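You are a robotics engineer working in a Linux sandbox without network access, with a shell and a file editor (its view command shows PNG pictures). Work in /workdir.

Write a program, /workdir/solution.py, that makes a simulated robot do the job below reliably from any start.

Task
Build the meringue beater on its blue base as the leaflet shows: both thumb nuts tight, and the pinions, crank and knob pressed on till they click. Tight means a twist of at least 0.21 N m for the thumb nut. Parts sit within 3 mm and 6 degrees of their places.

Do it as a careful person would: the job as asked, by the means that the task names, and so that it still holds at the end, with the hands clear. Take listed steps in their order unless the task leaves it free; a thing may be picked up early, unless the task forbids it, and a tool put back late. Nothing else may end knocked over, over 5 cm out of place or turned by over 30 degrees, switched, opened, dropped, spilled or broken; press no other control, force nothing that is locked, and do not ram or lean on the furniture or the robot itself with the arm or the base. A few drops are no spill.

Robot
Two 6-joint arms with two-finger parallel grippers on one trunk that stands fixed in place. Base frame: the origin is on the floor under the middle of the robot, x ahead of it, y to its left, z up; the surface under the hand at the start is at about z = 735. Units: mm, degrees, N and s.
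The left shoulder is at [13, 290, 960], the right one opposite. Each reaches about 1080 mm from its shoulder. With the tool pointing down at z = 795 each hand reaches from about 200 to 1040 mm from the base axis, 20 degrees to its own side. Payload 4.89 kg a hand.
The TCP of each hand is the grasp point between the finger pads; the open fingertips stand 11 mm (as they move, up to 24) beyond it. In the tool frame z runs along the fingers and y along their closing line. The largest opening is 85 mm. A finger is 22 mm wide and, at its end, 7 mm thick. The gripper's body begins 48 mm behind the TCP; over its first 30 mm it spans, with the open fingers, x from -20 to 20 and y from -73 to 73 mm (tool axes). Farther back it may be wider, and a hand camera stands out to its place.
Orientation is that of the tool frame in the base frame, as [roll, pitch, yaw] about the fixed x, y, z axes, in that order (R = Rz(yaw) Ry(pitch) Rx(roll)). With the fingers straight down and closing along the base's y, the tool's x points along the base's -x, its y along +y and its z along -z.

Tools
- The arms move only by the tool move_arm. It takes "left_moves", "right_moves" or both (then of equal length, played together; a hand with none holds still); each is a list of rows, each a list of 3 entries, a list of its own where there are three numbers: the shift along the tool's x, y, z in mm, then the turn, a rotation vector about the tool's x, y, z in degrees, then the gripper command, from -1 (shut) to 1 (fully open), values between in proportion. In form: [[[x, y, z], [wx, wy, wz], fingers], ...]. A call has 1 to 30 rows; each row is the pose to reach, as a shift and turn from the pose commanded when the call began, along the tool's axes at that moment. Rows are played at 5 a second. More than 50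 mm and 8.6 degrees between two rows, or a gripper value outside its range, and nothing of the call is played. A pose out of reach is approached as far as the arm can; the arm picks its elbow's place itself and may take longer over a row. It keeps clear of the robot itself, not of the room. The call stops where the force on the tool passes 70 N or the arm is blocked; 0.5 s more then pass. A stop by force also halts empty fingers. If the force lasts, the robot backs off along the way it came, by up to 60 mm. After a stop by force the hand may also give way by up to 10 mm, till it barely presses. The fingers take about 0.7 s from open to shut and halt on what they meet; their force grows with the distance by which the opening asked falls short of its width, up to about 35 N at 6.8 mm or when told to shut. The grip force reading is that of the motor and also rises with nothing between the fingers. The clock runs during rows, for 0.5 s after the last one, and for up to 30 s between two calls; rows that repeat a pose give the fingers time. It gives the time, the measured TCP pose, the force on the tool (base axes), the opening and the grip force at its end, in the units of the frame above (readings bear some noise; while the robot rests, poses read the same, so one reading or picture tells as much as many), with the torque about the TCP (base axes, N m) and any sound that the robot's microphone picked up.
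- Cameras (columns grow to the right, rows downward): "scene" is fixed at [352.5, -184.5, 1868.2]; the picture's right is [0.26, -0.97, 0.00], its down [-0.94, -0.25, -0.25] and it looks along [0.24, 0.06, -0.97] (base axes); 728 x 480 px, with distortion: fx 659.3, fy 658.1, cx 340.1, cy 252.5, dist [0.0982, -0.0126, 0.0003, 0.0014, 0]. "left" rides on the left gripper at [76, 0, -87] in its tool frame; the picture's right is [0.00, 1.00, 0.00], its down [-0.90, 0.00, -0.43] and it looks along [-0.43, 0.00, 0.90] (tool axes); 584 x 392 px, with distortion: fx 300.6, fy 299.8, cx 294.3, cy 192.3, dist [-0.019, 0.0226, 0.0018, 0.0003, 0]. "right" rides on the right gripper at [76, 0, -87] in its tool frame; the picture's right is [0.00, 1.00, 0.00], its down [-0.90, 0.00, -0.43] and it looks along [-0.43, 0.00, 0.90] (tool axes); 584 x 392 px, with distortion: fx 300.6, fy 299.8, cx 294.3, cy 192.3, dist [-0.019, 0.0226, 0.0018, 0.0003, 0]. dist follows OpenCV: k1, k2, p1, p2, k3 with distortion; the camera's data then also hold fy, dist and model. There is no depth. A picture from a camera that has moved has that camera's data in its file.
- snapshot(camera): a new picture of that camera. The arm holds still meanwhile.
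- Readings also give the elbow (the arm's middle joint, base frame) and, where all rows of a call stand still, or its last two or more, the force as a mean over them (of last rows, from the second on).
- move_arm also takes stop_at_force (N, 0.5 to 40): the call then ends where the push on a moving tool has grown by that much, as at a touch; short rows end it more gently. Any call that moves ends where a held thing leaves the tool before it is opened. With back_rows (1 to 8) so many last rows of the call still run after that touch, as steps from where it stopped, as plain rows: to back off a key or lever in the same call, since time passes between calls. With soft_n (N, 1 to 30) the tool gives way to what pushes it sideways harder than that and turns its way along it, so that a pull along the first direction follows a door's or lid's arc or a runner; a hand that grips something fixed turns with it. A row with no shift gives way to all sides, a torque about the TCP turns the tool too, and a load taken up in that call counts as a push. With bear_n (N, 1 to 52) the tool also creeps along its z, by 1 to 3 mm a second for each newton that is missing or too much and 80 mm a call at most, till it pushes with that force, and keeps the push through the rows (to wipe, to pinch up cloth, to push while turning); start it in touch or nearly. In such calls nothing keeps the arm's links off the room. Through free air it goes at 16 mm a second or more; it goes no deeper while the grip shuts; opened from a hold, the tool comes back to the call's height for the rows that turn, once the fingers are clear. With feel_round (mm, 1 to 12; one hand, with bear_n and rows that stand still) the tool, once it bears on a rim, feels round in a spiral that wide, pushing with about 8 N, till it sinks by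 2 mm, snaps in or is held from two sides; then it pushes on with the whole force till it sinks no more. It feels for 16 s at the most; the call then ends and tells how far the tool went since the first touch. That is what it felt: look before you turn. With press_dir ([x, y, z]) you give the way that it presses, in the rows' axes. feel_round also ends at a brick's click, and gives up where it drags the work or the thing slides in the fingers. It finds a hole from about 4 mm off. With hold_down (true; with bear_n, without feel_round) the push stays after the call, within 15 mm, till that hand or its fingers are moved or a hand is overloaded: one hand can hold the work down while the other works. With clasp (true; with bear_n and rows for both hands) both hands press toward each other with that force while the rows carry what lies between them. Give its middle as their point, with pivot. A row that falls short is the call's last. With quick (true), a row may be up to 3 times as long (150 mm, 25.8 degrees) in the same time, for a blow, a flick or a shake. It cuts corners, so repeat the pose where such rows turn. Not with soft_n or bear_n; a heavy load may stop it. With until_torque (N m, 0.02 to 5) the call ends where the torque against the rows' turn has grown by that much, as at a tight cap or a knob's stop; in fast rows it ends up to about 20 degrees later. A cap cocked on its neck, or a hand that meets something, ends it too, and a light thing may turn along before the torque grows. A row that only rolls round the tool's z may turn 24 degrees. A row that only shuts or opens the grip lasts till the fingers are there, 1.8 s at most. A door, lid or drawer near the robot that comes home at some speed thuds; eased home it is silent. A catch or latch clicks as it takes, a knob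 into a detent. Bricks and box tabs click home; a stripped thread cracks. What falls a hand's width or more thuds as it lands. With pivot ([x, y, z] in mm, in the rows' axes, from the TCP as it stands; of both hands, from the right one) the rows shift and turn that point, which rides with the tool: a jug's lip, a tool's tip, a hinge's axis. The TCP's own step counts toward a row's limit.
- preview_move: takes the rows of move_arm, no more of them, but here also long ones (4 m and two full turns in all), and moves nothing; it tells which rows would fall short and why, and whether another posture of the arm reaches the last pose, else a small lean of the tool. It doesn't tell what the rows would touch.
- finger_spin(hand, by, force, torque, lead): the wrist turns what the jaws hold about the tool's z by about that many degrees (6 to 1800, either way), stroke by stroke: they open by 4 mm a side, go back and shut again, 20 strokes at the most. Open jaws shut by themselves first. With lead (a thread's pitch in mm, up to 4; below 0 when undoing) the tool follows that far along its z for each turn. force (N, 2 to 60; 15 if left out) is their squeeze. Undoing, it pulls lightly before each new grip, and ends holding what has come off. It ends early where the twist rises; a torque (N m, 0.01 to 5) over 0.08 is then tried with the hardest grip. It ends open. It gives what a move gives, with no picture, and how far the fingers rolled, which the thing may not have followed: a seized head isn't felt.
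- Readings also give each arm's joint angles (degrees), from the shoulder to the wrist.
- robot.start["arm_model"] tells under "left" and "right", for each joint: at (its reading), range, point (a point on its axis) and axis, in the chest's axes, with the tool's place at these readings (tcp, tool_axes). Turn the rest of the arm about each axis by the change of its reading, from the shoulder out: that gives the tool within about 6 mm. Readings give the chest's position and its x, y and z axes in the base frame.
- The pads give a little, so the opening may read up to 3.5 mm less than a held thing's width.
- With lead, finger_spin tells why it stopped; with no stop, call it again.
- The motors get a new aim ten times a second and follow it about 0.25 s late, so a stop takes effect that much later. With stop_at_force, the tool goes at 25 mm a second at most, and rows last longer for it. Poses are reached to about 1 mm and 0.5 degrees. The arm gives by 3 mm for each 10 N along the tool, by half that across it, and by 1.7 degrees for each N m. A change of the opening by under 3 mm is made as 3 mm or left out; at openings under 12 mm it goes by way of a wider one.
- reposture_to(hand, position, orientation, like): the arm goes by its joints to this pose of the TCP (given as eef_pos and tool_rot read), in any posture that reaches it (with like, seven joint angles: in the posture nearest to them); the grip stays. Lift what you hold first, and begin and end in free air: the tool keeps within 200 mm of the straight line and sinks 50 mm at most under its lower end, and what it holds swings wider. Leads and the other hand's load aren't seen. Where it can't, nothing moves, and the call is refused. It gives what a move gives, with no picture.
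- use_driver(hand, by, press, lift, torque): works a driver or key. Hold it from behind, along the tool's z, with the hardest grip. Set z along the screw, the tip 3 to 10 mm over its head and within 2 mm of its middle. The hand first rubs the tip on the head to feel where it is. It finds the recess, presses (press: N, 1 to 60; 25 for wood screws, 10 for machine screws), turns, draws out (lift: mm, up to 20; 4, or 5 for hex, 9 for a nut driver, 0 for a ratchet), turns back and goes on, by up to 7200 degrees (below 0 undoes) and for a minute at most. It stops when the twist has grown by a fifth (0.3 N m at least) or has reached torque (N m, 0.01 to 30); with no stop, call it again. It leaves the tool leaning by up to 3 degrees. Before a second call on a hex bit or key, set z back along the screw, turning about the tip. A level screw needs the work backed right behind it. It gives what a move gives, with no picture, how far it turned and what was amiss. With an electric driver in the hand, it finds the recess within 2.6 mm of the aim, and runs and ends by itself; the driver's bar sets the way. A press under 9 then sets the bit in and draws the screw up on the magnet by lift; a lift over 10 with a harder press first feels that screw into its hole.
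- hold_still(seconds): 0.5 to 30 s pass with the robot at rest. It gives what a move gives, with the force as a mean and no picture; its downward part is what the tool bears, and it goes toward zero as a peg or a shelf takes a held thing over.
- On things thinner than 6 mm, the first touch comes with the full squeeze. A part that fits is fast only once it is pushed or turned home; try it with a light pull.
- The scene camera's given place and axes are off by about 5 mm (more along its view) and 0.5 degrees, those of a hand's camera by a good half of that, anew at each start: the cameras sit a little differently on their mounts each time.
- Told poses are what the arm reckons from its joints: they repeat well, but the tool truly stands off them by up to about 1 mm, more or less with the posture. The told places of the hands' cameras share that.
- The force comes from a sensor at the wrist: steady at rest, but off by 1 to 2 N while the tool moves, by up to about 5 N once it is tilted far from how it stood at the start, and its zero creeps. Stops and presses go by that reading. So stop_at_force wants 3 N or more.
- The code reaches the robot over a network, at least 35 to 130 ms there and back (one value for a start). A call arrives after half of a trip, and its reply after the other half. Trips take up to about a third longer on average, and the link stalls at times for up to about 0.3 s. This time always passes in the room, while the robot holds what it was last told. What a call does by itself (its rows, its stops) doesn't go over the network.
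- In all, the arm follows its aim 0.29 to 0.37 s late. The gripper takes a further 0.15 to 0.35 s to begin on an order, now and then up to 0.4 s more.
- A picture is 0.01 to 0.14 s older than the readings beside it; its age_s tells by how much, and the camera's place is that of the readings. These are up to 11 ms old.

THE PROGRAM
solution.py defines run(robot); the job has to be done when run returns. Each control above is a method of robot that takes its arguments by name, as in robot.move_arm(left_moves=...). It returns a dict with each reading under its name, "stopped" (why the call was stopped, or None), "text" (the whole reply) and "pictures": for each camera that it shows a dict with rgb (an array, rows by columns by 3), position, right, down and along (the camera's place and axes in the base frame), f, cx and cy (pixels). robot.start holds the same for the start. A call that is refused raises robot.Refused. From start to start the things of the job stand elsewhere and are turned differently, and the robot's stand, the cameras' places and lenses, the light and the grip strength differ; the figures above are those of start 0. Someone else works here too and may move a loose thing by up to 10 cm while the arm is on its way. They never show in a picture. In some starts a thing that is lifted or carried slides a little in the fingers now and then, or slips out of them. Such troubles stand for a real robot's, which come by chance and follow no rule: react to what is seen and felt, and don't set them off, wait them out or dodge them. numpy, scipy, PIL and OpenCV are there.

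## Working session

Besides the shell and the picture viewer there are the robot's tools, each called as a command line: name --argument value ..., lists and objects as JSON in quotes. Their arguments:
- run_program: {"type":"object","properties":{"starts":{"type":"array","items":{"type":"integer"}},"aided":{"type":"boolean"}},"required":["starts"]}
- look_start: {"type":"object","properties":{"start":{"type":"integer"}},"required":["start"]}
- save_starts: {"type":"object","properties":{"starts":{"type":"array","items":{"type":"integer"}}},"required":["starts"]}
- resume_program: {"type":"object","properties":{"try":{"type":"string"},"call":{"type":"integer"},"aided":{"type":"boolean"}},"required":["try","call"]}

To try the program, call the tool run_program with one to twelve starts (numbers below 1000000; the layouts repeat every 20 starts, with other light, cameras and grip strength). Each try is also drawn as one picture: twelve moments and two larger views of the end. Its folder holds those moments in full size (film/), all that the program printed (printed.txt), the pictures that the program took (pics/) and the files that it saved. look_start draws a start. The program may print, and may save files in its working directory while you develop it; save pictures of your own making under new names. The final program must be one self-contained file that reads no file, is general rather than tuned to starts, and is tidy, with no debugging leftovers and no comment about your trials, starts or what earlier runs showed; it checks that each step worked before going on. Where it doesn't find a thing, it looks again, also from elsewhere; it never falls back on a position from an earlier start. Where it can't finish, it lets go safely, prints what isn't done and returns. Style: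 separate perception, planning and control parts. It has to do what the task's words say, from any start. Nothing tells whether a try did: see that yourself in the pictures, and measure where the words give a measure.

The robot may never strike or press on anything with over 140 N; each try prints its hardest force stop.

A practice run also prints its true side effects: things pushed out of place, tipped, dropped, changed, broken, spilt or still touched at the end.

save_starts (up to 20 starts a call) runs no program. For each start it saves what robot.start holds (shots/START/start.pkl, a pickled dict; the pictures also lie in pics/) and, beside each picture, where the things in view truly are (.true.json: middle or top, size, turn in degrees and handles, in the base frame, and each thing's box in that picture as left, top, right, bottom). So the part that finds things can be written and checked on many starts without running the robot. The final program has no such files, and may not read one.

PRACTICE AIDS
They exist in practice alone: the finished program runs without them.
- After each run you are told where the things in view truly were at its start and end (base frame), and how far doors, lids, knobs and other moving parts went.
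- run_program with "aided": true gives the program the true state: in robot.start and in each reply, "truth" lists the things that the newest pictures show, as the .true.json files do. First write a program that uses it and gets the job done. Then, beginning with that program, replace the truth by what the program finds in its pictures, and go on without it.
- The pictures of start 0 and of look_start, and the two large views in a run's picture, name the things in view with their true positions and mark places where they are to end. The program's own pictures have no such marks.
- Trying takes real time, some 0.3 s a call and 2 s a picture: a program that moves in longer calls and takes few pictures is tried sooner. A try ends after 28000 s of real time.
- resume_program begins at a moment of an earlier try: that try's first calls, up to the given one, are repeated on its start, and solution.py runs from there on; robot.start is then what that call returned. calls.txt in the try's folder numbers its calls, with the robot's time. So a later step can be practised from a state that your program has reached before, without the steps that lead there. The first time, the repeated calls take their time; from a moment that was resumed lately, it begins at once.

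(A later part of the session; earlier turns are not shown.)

run_program --starts '[220,221,222,223,224,225,226,227,228,229,230,233]'

```text
start 220: the program ran to its end; ended at 2220 s after 646 calls; force stops 0; side effects: none; picture: runs/030_start220/film.png
truly, at the start (base frame, mm): beater base middle [681.0, -56.0, 829.0], turned -89.0 degrees; beater jar middle [477.0, 150.0, 791.0], turned 88.0 degrees; jar seal middle [720.0, 151.0, 741.0], turned -96.0 degrees; gear deck middle [731.0, -306.0, 752.0], turned -93.0 degrees; beater whisk middle [577.0, 204.0, 752.0], turned -123.0 degrees; beater whisk middle [784.0, 182.0, 805.0], turned -165.0 degrees; red drive gear middle [525.0, -447.0, 763.0], turned 151.0 degrees; gear bridge middle [615.0, -304.0, 754.0], turned -90.0 degrees; brass pinion middle [578.0, 68.0, 743.0], turned 165.0 degrees; brass pinion middle [565.0, -131.0, 743.0], turned 48.0 degrees; thumb nut middle [572.0, 160.0, 743.0], turned -10.0 degrees; thumb nut middle [521.0, -8.0, 743.0], turned 145.0 degrees; beater crank middle [410.0, -201.0, 744.0], turned 50.0 degrees; wooden crank knob middle [816.0, 394.0, 746.0], turned -92.0 degrees; whisk rack middle [685.0, 305.0, 800.0], turned -90.0 degrees; bridge rest middle [609.0, -304.0, 743.0], turned -90.0 degrees
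truly, at the end (base frame, mm): beater base middle [680.0, -56.0, 829.0], turned -89.0 degrees; beater jar middle [681.0, -56.0, 806.0], turned 56.0 degrees; jar seal middle [680.0, -56.0, 861.0], turned -121.0 degrees; gear deck middle [681.0, -55.0, 884.0], turned -89.0 degrees; beater whisk middle [669.0, -76.0, 829.0], turned -13.0 degrees; beater whisk middle [668.0, -34.0, 829.0], turned 75.0 degrees; red drive gear middle [700.0, -55.0, 897.0], turned 169.0 degrees; gear bridge middle [692.0, -55.0, 904.0], turned -89.0 degrees; brass pinion middle [668.0, -34.0, 891.0], turned 141.0 degrees; brass pinion middle [669.0, -76.0, 891.0], turned 100.0 degrees; thumb nut middle [679.0, 26.0, 915.0], turned 9.0 degrees; thumb nut middle [682.0, -138.0, 915.0], turned -168.0 degrees; beater crank middle [701.0, -79.0, 924.0], turned -87.0 degrees; wooden crank knob middle [702.0, -105.0, 936.0], turned 65.0 degrees
Trouble: the deck slipped out of the fingers.
Trouble: the whisk cannot be taken that way.
Trouble: the whisk slipped out of the fingers.
Trouble: the whisk cannot be taken that way.
Trouble: the crank cannot be taken that way.
Trouble: the crank slipped out of the fingers.
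Trouble: the beater is not where it was.
The beater is built.
sim 2220s cpu 673s pics 165

start 221: the program ran to its end; ended at 1829 s after 555 calls; force stops 0; side effects: none; picture: runs/030_start221/film.png
truly, at the start (base frame, mm): beater base middle [760.0, -109.0, 829.0], turned -90.0 degrees; beater jar middle [588.0, 114.0, 791.0], turned 51.0 degrees; jar seal middle [673.0, 345.0, 741.0], turned 0.0 degrees; gear deck middle [845.0, -336.0, 752.0], turned -87.0 degrees; beater whisk middle [901.0, 261.0, 805.0], turned 164.0 degrees; beater whisk middle [721.0, 367.0, 753.0], turned -66.0 degrees; red drive gear middle [556.0, -163.0, 763.0], turned -175.0 degrees; gear bridge middle [731.0, -340.0, 754.0], turned -90.0 degrees; brass pinion middle [655.0, -335.0, 743.0], turned 164.0 degrees; brass pinion middle [548.0, -66.0, 743.0], turned -99.0 degrees; thumb nut middle [872.0, -55.0, 743.0], turned 76.0 degrees; thumb nut middle [561.0, -284.0, 743.0], turned 29.0 degrees; beater crank middle [487.0, -275.0, 744.0], turned -76.0 degrees; wooden crank knob middle [840.0, 58.0, 746.0], turned 135.0 degrees; gear block middle [637.0, -275.0, 744.0], turned -90.0 degrees; bridge rest middle [725.0, -340.0, 743.0], turned -90.0 degrees
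truly, at the end (base frame, mm): beater base middle [760.0, -109.0, 829.0], turned -90.0 degrees; beater jar middle [760.0, -110.0, 806.0], turned 23.0 degrees; gear deck middle [761.0, -110.0, 884.0], turned -89.0 degrees; beater whisk middle [749.0, -89.0, 829.0], turned 165.0 degrees; beater whisk middle [749.0, -130.0, 829.0], turned -89.0 degrees; red drive gear middle [781.0, -109.0, 897.0], turned 167.0 degrees; gear bridge middle [772.0, -109.0, 904.0], turned -90.0 degrees; brass pinion middle [749.0, -130.0, 891.0], turned -85.0 degrees; brass pinion middle [749.0, -89.0, 891.0], turned -151.0 degrees; thumb nut middle [761.0, -191.0, 915.0], turned -25.0 degrees; thumb nut middle [760.0, -27.0, 915.0], turned 9.0 degrees; beater crank middle [782.0, -133.0, 924.0], turned -88.0 degrees; wooden crank knob middle [783.0, -158.0, 937.0], turned -150.0 degrees
Trouble: the crank cannot be taken that way.
Trouble: the fingers missed the crank.
The beater is built.
sim 1829s cpu 489s pics 133

start 222: the program ran to its end; ended at 1441 s after 453 calls; force stops 0; side effects: none; picture: runs/030_start222/film.png
truly, at the start (base frame, mm): beater base middle [823.0, -26.0, 829.0], turned -89.0 degrees; beater jar middle [716.0, 166.0, 791.0], turned -84.0 degrees; jar seal middle [887.0, 164.0, 741.0], turned -93.0 degrees; gear deck middle [890.0, -285.0, 752.0], turned -90.0 degrees; beater whisk middle [923.0, 236.0, 805.0], turned -117.0 degrees; beater whisk middle [733.0, 262.0, 805.0], turned -87.0 degrees; red drive gear middle [607.0, -424.0, 763.0], turned 162.0 degrees; gear bridge middle [774.0, -271.0, 754.0], turned -78.0 degrees; brass pinion middle [555.0, 75.0, 743.0], turned -98.0 degrees; brass pinion middle [710.0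, 67.0, 743.0], turned 72.0 degrees; thumb nut middle [616.0, 8.0, 743.0], turned 83.0 degrees; thumb nut middle [694.0, -81.0, 743.0], turned 106.0 degrees; beater crank middle [594.0, -49.0, 744.0], turned -158.0 degrees; wooden crank knob middle [497.0, 185.0, 746.0], turned -154.0 degrees; bridge rest middle [769.0, -272.0, 743.0], turned -78.0 degrees; gear block middle [687.0, -225.0, 744.0], turned -90.0 degrees
truly, at the end (base frame, mm): beater base middle [823.0, -26.0, 829.0], turned -89.0 degrees; beater jar middle [823.0, -26.0, 806.0], turned -115.0 degrees; jar seal middle [823.0, -26.0, 861.0], turned -178.0 degrees; gear deck middle [822.0, -26.0, 884.0], turned -89.0 degrees; beater whisk middle [810.0, -47.0, 829.0], turned -166.0 degrees; beater whisk middle [810.0, -5.0, 829.0], turned -102.0 degrees; red drive gear middle [843.0, -26.0, 897.0], turned -180.0 degrees; gear bridge middle [835.0, -25.0, 904.0], turned -89.0 degrees; brass pinion middle [810.0, -5.0, 891.0], turned -46.0 degrees; brass pinion middle [810.0, -47.0, 891.0], turned 118.0 degrees; thumb nut middle [821.0, 56.0, 915.0], turned 87.0 degrees; thumb nut middle [824.0, -108.0, 915.0], turned -174.0 degrees; beater crank middle [843.0, -49.0, 924.0], turned -91.0 degrees; wooden crank knob middle [843.0, -74.0, 937.0], turned 150.0 degrees
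The beater is built.
sim 1440s cpu 327s pics 108

start 223: the program ran to its end; ended at 1802 s after 568 calls; force stops 0; side effects: none; picture: runs/030_start223/film.png
truly, at the start (base frame, mm): beater base middle [679.0, -57.0, 829.0], turned -90.0 degrees; beater jar middle [547.0, 397.0, 791.0], turned 25.0 degrees; jar seal middle [693.0, 143.0, 741.0], turned -105.0 degrees; gear deck middle [739.0, -307.0, 752.0], turned -95.0 degrees; beater whisk middle [771.0, 184.0, 805.0], turned -127.0 degrees; beater whisk middle [785.0, 18.0, 805.0], turned 3.0 degrees; red drive gear middle [451.0, -176.0, 763.0], turned 151.0 degrees; gear bridge middle [631.0, -290.0, 754.0], turned -90.0 degrees; brass pinion middle [451.0, -100.0, 743.0], turned 104.0 degrees; brass pinion middle [498.0, 190.0, 743.0], turned -110.0 degrees; thumb nut middle [555.0, -359.0, 743.0], turned 159.0 degrees; thumb nut middle [543.0, -20.0, 743.0], turned 30.0 degrees; beater crank middle [453.0, -278.0, 744.0], turned 41.0 degrees; wooden crank knob middle [328.0, 49.0, 746.0], turned 116.0 degrees; bridge rest middle [625.0, -290.0, 743.0], turned -90.0 degrees; gear block middle [537.0, -225.0, 744.0], turned -90.0 degrees
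truly, at the end (base frame, mm): beater base middle [680.0, -61.0, 829.0], turned -89.0 degrees; beater jar middle [679.0, -61.0, 806.0], turned 0.0 degrees; jar seal middle [679.0, -61.0, 861.0], turned -128.0 degrees; gear deck middle [680.0, -61.0, 884.0], turned -88.0 degrees; beater whisk middle [667.0, -40.0, 829.0], turned -106.0 degrees; beater whisk middle [669.0, -82.0, 829.0], turned 38.0 degrees; red drive gear middle [700.0, -61.0, 897.0], turned 179.0 degrees; gear bridge middle [691.0, -61.0, 904.0], turned -89.0 degrees; brass pinion middle [669.0, -82.0, 891.0], turned 46.0 degrees; brass pinion middle [667.0, -40.0, 891.0], turned -169.0 degrees; thumb nut middle [681.0, -143.0, 915.0], turned -142.0 degrees; thumb nut middle [678.0, 21.0, 915.0], turned 45.0 degrees; beater crank middle [700.0, -85.0, 923.0], turned -90.0 degrees; wooden crank knob middle [700.0, -111.0, 936.0], turned -163.0 degrees
Trouble: the jar has moved.
Trouble: the deck does not go in.
Trouble: the crank cannot be taken that way.
The beater is built.
sim 1802s cpu 387s pics 136

start 224: the program ran to its end; ended at 1492 s after 483 calls; force stops 0; side effects: none; picture: runs/030_start224/film.png
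truly, at the start (base frame, mm): beater base middle [700.0, -33.0, 829.0], turned -91.0 degrees; beater jar middle [513.0, 371.0, 791.0], turned 79.0 degrees; jar seal middle [679.0, 190.0, 741.0], turned -88.0 degrees; gear deck middle [737.0, -310.0, 752.0], turned -85.0 degrees; beater whisk middle [490.0, 217.0, 805.0], turned 7.0 degrees; beater whisk middle [695.0, 372.0, 805.0], turned -41.0 degrees; red drive gear middle [447.0, -35.0, 763.0], turned 51.0 degrees; gear bridge middle [615.0, -298.0, 754.0], turned -84.0 degrees; brass pinion middle [461.0, -156.0, 743.0], turned 165.0 degrees; brass pinion middle [531.0, 143.0, 743.0], turned -9.0 degrees; thumb nut middle [420.0, -211.0, 743.0], turned -52.0 degrees; thumb nut middle [462.0, -336.0, 743.0], turned 21.0 degrees; beater crank middle [570.0, -51.0, 744.0], turned 33.0 degrees; wooden crank knob middle [568.0, 23.0, 746.0], turned -5.0 degrees; whisk rack middle [755.0, 340.0, 800.0], turned -83.0 degrees; bridge rest middle [610.0, -299.0, 743.0], turned -84.0 degrees
truly, at the end (base frame, mm): beater base middle [700.0, -33.0, 829.0], turned -91.0 degrees; beater jar middle [700.0, -32.0, 806.0], turned 37.0 degrees; jar seal middle [700.0, -32.0, 860.0], turned -102.0 degrees; gear deck middle [700.0, -33.0, 884.0], turned -91.0 degrees; beater whisk middle [689.0, -12.0, 829.0], turned 23.0 degrees; beater whisk middle [689.0, -53.0, 829.0], turned -151.0 degrees; red drive gear middle [720.0, -34.0, 897.0], turned 16.0 degrees; gear bridge middle [712.0, -33.0, 904.0], turned -91.0 degrees; brass pinion middle [689.0, -53.0, 891.0], turned 124.0 degrees; brass pinion middle [689.0, -12.0, 891.0], turned -42.0 degrees; thumb nut middle [698.0, -115.0, 915.0], turned 6.0 degrees; thumb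 nut middle [701.0, 49.0, 915.0], turned 6.0 degrees; beater crank middle [720.0, -57.0, 924.0], turned -90.0 degrees; wooden crank knob middle [720.0, -83.0, 937.0], turned 67.0 degrees
Trouble: the deck has moved.
The beater is built.
sim 1492s cpu 301s pics 116

start 225: the program ran to its end; ended at 2044 s after 635 calls; force stops 0; side effects: none; picture: runs/030_start225/film.png
truly, at the start (base frame, mm): beater base middle [806.0, -86.0, 829.0], turned -83.0 degrees; beater jar middle [647.0, 317.0, 791.0], turned 111.0 degrees; jar seal middle [835.0, 111.0, 741.0], turned -99.0 degrees; gear deck middle [888.0, -359.0, 752.0], turned -84.0 degrees; beater whisk middle [710.0, 170.0, 805.0], turned -161.0 degrees; beater whisk middle [878.0, 35.0, 759.0], turned 52.0 degrees; red drive gear middle [516.0, -167.0, 763.0], turned 131.0 degrees; gear bridge middle [781.0, -340.0, 754.0], turned -90.0 degrees; brass pinion middle [694.0, -72.0, 743.0], turned -25.0 degrees; brass pinion middle [607.0, -138.0, 743.0], turned 130.0 degrees; thumb nut middle [648.0, -388.0, 743.0], turned 168.0 degrees; thumb nut middle [580.0, -39.0, 743.0], turned 38.0 degrees; beater crank middle [575.0, -287.0, 744.0], turned 88.0 degrees; wooden crank knob middle [670.0, 92.0, 746.0], turned 74.0 degrees; gear block middle [687.0, -275.0, 744.0], turned -90.0 degrees; bridge rest middle [775.0, -340.0, 743.0], turned -90.0 degrees
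truly, at the end (base frame, mm): beater base middle [806.0, -86.0, 829.0], turned -83.0 degrees; beater jar middle [806.0, -87.0, 806.0], turned 71.0 degrees; jar seal middle [806.0, -87.0, 861.0], turned 81.0 degrees; gear deck middle [807.0, -86.0, 884.0], turned -83.0 degrees; beater whisk middle [792.0, -67.0, 829.0], turned 147.0 degrees; beater whisk middle [798.0, -108.0, 829.0], turned -16.0 degrees; red drive gear middle [826.0, -84.0, 897.0], turned 134.0 degrees; gear bridge middle [818.0, -85.0, 904.0], turned 97.0 degrees; brass pinion middle [798.0, -108.0, 891.0], turned 26.0 degrees; brass pinion middle [792.0, -67.0, 891.0], turned 158.0 degrees; thumb nut middle [796.0, -4.0, 915.0], turned -73.0 degrees; thumb nut middle [816.0, -167.0, 915.0], turned 75.0 degrees; beater crank middle [830.0, -108.0, 924.0], turned -81.0 degrees; wooden crank knob middle [834.0, -133.0, 936.0], turned -157.0 degrees
Trouble: the fingers met something on their way in.
Trouble: the bridge slipped out of the fingers.
Trouble: the nut slipped out of the fingers.
The beater is built.
sim 2044s cpu 551s pics 165

start 226: the program ran to its end; ended at 1788 s after 557 calls; force stops 0; side effects: none; picture: runs/030_start226/film.png
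truly, at the start (base frame, mm): beater base middle [768.0, -48.0, 829.0], turned -144.0 degrees; beater jar middle [700.0, 138.0, 791.0], turned -90.0 degrees; jar seal middle [840.0, 151.0, 741.0], turned -96.0 degrees; gear deck middle [840.0, -285.0, 752.0], turned -90.0 degrees; beater whisk middle [697.0, 286.0, 805.0], turned -106.0 degrees; beater whisk middle [708.0, 385.0, 805.0], turned 117.0 degrees; red drive gear middle [519.0, -230.0, 763.0], turned 137.0 degrees; gear bridge middle [731.0, -290.0, 754.0], turned -90.0 degrees; brass pinion middle [583.0, -94.0, 743.0], turned -179.0 degrees; brass pinion middle [637.0, 294.0, 743.0], turned 56.0 degrees; thumb nut middle [512.0, -93.0, 743.0], turned -149.0 degrees; thumb nut middle [529.0, 17.0, 743.0], turned 1.0 degrees; beater crank middle [571.0, -355.0, 744.0], turned 76.0 degrees; wooden crank knob middle [551.0, 180.0, 746.0], turned -138.0 degrees; bridge rest middle [725.0, -290.0, 743.0], turned -90.0 degrees; whisk rack middle [785.0, 305.0, 800.0], turned -90.0 degrees
truly, at the end (base frame, mm): beater base middle [768.0, -48.0, 829.0], turned -144.0 degrees; beater jar middle [769.0, -48.0, 806.0], turned -94.0 degrees; jar seal middle [769.0, -48.0, 861.0], turned 147.0 degrees; gear deck middle [769.0, -47.0, 884.0], turned -145.0 degrees; beater whisk middle [779.0, -25.0, 829.0], turned -161.0 degrees; beater whisk middle [745.0, -49.0, 829.0], turned 172.0 degrees; red drive gear middle [780.0, -64.0, 897.0], turned 84.0 degrees; gear bridge middle [775.0, -57.0, 904.0], turned -145.0 degrees; brass pinion middle [745.0, -49.0, 891.0], turned -140.0 degrees; brass pinion middle [779.0, -25.0, 891.0], turned 91.0 degrees; thumb nut middle [835.0, 0.0, 915.0], turned -70.0 degrees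; thumb nut middle [702.0, -95.0, 915.0], turned -31.0 degrees; beater crank middle [760.0, -77.0, 924.0], turned -145.0 degrees; wooden crank knob middle [739.0, -92.0, 936.0], turned 155.0 degrees
Trouble: the whisk slipped out of the fingers.
Trouble: the whisk slipped out of the fingers.
Trouble: the left pinion is not down on its seat.
Trouble: the crank slipped out of the fingers.
The beater is built.
sim 1788s cpu 468s pics 139

start 227: the program ran to its end; ended at 1483 s after 468 calls; force stops 0; side effects: none; picture: runs/030_start227/film.png
truly, at the start (base frame, mm): beater base middle [762.0, -101.0, 829.0], turned 170.0 degrees; beater jar middle [454.0, 202.0, 791.0], turned 58.0 degrees; jar seal middle [763.0, 97.0, 741.0], turned -6.0 degrees; gear deck middle [836.0, -299.0, 752.0], turned -86.0 degrees; beater whisk middle [805.0, 375.0, 805.0], turned -165.0 degrees; beater whisk middle [598.0, 8.0, 805.0], turned 146.0 degrees; red drive gear middle [598.0, -400.0, 763.0], turned -153.0 degrees; gear bridge middle [707.0, -349.0, 754.0], turned -88.0 degrees; brass pinion middle [686.0, 195.0, 743.0], turned 157.0 degrees; brass pinion middle [534.0, -252.0, 743.0], turned -104.0 degrees; thumb nut middle [551.0, -173.0, 743.0], turned -75.0 degrees; thumb nut middle [555.0, -121.0, 743.0], turned -63.0 degrees; beater crank middle [603.0, -188.0, 744.0], turned -87.0 degrees; wooden crank knob middle [617.0, 277.0, 746.0], turned 68.0 degrees; bridge rest middle [702.0, -349.0, 743.0], turned -88.0 degrees; gear block middle [637.0, -275.0, 744.0], turned -90.0 degrees
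truly, at the end (base frame, mm): beater base middle [762.0, -101.0, 829.0], turned 170.0 degrees; beater jar middle [762.0, -101.0, 806.0], turned 17.0 degrees; jar seal middle [762.0, -101.0, 861.0], turned -28.0 degrees; gear deck middle [763.0, -101.0, 884.0], turned 170.0 degrees; beater whisk middle [745.0, -86.0, 829.0], turned 86.0 degrees; beater whisk middle [786.0, -93.0, 829.0], turned -171.0 degrees; red drive gear middle [759.0, -121.0, 897.0], turned -57.0 degrees; gear bridge middle [760.0, -112.0, 904.0], turned 170.0 degrees; brass pinion middle [745.0, -86.0, 891.0], turned 143.0 degrees; brass pinion middle [786.0, -93.0, 891.0], turned -105.0 degrees; thumb nut middle [843.0, -115.0, 915.0], turned -68.0 degrees; thumb nut middle [682.0, -87.0, 915.0], turned -61.0 degrees; beater crank middle [735.0, -116.0, 924.0], turned 168.0 degrees; wooden crank knob middle [710.0, -110.0, 936.0], turned 154.0 degrees
Trouble: the nut slipped out of the fingers.
The beater is built.
sim 1483s cpu 338s pics 117

start 228: the program ran to its end; ended at 1561 s after 477 calls; force stops 0; side effects: none; picture: runs/030_start228/film.png
truly, at the start (base frame, mm): beater base middle [820.0, -95.0, 829.0], turned -92.0 degrees; beater jar middle [546.0, 107.0, 791.0], turned 22.0 degrees; jar seal middle [873.0, 111.0, 741.0], turned -91.0 degrees; gear deck middle [890.0, -335.0, 752.0], turned -90.0 degrees; beater whisk middle [877.0, 112.0, 805.0], turned 58.0 degrees; beater whisk middle [769.0, 57.0, 805.0], turned 30.0 degrees; red drive gear middle [613.0, -119.0, 763.0], turned -94.0 degrees; gear bridge middle [778.0, -359.0, 754.0], turned -87.0 degrees; brass pinion middle [740.0, 127.0, 743.0], turned -106.0 degrees; brass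 pinion middle [929.0, -198.0, 743.0], turned -66.0 degrees; thumb nut middle [622.0, 8.0, 743.0], turned -78.0 degrees; thumb nut middle [695.0, -352.0, 743.0], turned -87.0 degrees; beater crank middle [550.0, -404.0, 744.0], turned 9.0 degrees; wooden crank knob middle [928.0, -46.0, 746.0], turned 8.0 degrees; whisk rack middle [835.0, 255.0, 800.0], turned -90.0 degrees; gear block middle [687.0, -275.0, 744.0], turned -90.0 degrees
truly, at the end (base frame, mm): beater base middle [820.0, -95.0, 829.0], turned -92.0 degrees; beater jar middle [820.0, -95.0, 806.0], turned 5.0 degrees; jar seal middle [820.0, -95.0, 861.0], turned 42.0 degrees; gear deck middle [821.0, -95.0, 884.0], turned -92.0 degrees; beater whisk middle [808.0, -115.0, 829.0], turned -7.0 degrees; beater whisk middle [810.0, -73.0, 829.0], turned 31.0 degrees; red drive gear middle [841.0, -95.0, 897.0], turned -107.0 degrees; gear bridge middle [832.0, -94.0, 904.0], turned -92.0 degrees; brass pinion middle [810.0, -73.0, 891.0], turned -96.0 degrees; brass pinion middle [808.0, -115.0, 891.0], turned -45.0 degrees; thumb nut middle [823.0, -13.0, 915.0], turned -116.0 degrees; thumb nut middle [817.0, -177.0, 915.0], turned 33.0 degrees; beater crank middle [840.0, -119.0, 924.0], turned -91.0 degrees; wooden crank knob middle [839.0, -144.0, 937.0], turned -151.0 degrees
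The beater is built.
sim 1561s cpu 390s pics 120

start 229: the program ran to its end; ended at 1547 s after 493 calls; force stops 0; side effects: none; picture: runs/030_start229/film.png
truly, at the start (base frame, mm): beater base middle [811.0, -37.0, 829.0], turned -80.0 degrees; beater jar middle [523.0, 72.0, 791.0], turned 25.0 degrees; jar seal middle [754.0, 163.0, 741.0], turned -91.0 degrees; gear deck middle [836.0, -302.0, 752.0], turned 85.0 degrees; beater whisk middle [681.0, 56.0, 805.0], turned 113.0 degrees; beater whisk middle [607.0, 338.0, 805.0], turned 139.0 degrees; red drive gear middle [641.0, -146.0, 763.0], turned 88.0 degrees; gear bridge middle [715.0, -299.0, 754.0], turned -89.0 degrees; brass pinion middle [649.0, 38.0, 743.0], turned 136.0 degrees; brass pinion middle [593.0, -41.0, 743.0], turned 153.0 degrees; thumb nut middle [552.0, -199.0, 743.0], turned -2.0 degrees; thumb nut middle [493.0, -146.0, 743.0], turned 168.0 degrees; beater crank middle [619.0, -359.0, 744.0], turned -32.0 degrees; wooden crank knob middle [450.0, 207.0, 746.0], turned 44.0 degrees; bridge rest middle [710.0, -299.0, 743.0], turned -89.0 degrees; gear block middle [637.0, -225.0, 744.0], turned -90.0 degrees
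truly, at the end (base frame, mm): beater base middle [811.0, -37.0, 829.0], turned -80.0 degrees; beater jar middle [811.0, -38.0, 806.0], turned 24.0 degrees; jar seal middle [811.0, -38.0, 861.0], turned -97.0 degrees; gear deck middle [812.0, -37.0, 884.0], turned -80.0 degrees; beater whisk middle [797.0, -18.0, 829.0], turned 65.0 degrees; beater whisk middle [804.0, -59.0, 829.0], turned 155.0 degrees; red drive gear middle [831.0, -34.0, 897.0], turned 12.0 degrees; gear bridge middle [823.0, -35.0, 904.0], turned -79.0 degrees; brass pinion middle [804.0, -59.0, 891.0], turned -153.0 degrees; brass pinion middle [797.0, -18.0, 891.0], turned 102.0 degrees; thumb nut middle [826.0, -118.0, 915.0], turned 46.0 degrees; thumb nut middle [797.0, 44.0, 915.0], turned 151.0 degrees; beater crank middle [836.0, -58.0, 924.0], turned -78.0 degrees; wooden crank knob middle [841.0, -83.0, 936.0], turned 159.0 degrees
Trouble: the nut slipped out of the fingers.
Trouble: the crank slipped out of the fingers.
The beater is built.
sim 1546s cpu 377s pics 122

start 230: the program ran to its end; ended at 1768 s after 541 calls; force stops 0; side effects: none; picture: runs/030_start230/film.png
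truly, at the start (base frame, mm): beater base middle [654.0, -58.0, 829.0], turned -91.0 degrees; beater jar middle [575.0, 158.0, 791.0], turned -88.0 degrees; jar seal middle [745.0, 157.0, 741.0], turned -97.0 degrees; gear deck middle [738.0, -290.0, 752.0], turned -86.0 degrees; beater whisk middle [763.0, 336.0, 805.0], turned -19.0 degrees; beater whisk middle [817.0, 218.0, 805.0], turned 123.0 degrees; red drive gear middle [429.0, -380.0, 763.0], turned -58.0 degrees; gear bridge middle [623.0, -293.0, 754.0], turned -90.0 degrees; brass pinion middle [771.0, 18.0, 743.0], turned -7.0 degrees; brass pinion middle [551.0, -9.0, 743.0], turned -47.0 degrees; thumb nut middle [416.0, 202.0, 743.0], turned -32.0 degrees; thumb nut middle [421.0, -203.0, 743.0], turned 62.0 degrees; beater crank middle [502.0, -339.0, 744.0], turned -85.0 degrees; wooden crank knob middle [532.0, -145.0, 746.0], turned -107.0 degrees; bridge rest middle [618.0, -293.0, 743.0], turned -90.0 degrees; gear block middle [537.0, -225.0, 744.0], turned -90.0 degrees
truly, at the end (base frame, mm): beater base middle [648.0, -61.0, 829.0], turned -91.0 degrees; beater jar middle [648.0, -60.0, 806.0], turned -119.0 degrees; jar seal middle [649.0, -60.0, 861.0], turned -163.0 degrees; gear deck middle [649.0, -61.0, 884.0], turned -91.0 degrees; beater whisk middle [636.0, -82.0, 829.0], turned -121.0 degrees; beater whisk middle [637.0, -40.0, 829.0], turned 98.0 degrees; red drive gear middle [669.0, -62.0, 897.0], turned -58.0 degrees; gear bridge middle [660.0, -61.0, 904.0], turned -92.0 degrees; brass pinion middle [637.0, -40.0, 891.0], turned 36.0 degrees; brass pinion middle [636.0, -82.0, 891.0], turned 31.0 degrees; thumb nut middle [650.0, 21.0, 915.0], turned -84.0 degrees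; thumb nut middle [646.0, -143.0, 915.0], turned 112.0 degrees; beater crank middle [668.0, -85.0, 924.0], turned -90.0 degrees; wooden crank knob middle [668.0, -111.0, 937.0], turned -152.0 degrees
Trouble: the deck does not go in.
Trouble: the knob cannot be taken that way.
The beater is built.
sim 1768s cpu 417s pics 131

start 233: the program ran to its end; ended at 1826 s after 568 calls; force stops 0; side effects: none; picture: runs/030_start233/film.png
truly, at the start (base frame, mm): beater base middle [844.0, -87.0, 829.0], turned 174.0 degrees; beater jar middle [716.0, 113.0, 791.0], turned 116.0 degrees; jar seal middle [895.0, 135.0, 741.0], turned -87.0 degrees; gear deck middle [890.0, -285.0, 752.0], turned -90.0 degrees; beater whisk middle [612.0, 213.0, 805.0], turned 105.0 degrees; beater whisk middle [881.0, 87.0, 752.0], turned -25.0 degrees; red drive gear middle [746.0, -486.0, 763.0], turned 152.0 degrees; gear bridge middle [770.0, -297.0, 754.0], turned -82.0 degrees; brass pinion middle [909.0, 43.0, 743.0], turned 84.0 degrees; brass pinion middle [639.0, -89.0, 743.0], turned -144.0 degrees; thumb nut middle [663.0, -29.0, 743.0], turned -23.0 degrees; thumb nut middle [652.0, -301.0, 743.0], turned 151.0 degrees; beater crank middle [533.0, -125.0, 744.0], turned -104.0 degrees; wooden crank knob middle [714.0, 340.0, 746.0], turned -16.0 degrees; bridge rest middle [765.0, -298.0, 743.0], turned -82.0 degrees; gear block middle [687.0, -225.0, 744.0], turned -90.0 degrees
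truly, at the end (base frame, mm): beater base middle [800.0, -93.0, 829.0], turned 179.0 degrees; beater jar middle [801.0, -93.0, 806.0], turned 133.0 degrees; gear deck middle [800.0, -93.0, 884.0], turned 180.0 degrees; beater whisk middle [821.0, -81.0, 829.0], turned 119.0 degrees; beater whisk middle [780.0, -81.0, 829.0], turned -152.0 degrees; red drive gear middle [800.0, -113.0, 897.0], turned 161.0 degrees; gear bridge middle [800.0, -105.0, 904.0], turned 180.0 degrees; brass pinion middle [780.0, -81.0, 891.0], turned 72.0 degrees; brass pinion middle [821.0, -81.0, 891.0], turned -173.0 degrees; thumb nut middle [718.0, -92.0, 915.0], turned -35.0 degrees; thumb nut middle [882.0, -94.0, 915.0], turned 108.0 degrees; beater crank middle [776.0, -111.0, 924.0], turned 176.0 degrees; wooden crank knob middle [750.0, -109.0, 937.0], turned 93.0 degrees
Trouble: the whisk slipped out of the fingers.
Trouble: the whisk slipped out of the fingers.
Trouble: the fingers missed the nut.
The beater is built.
sim 1825s cpu 465s pics 142
```

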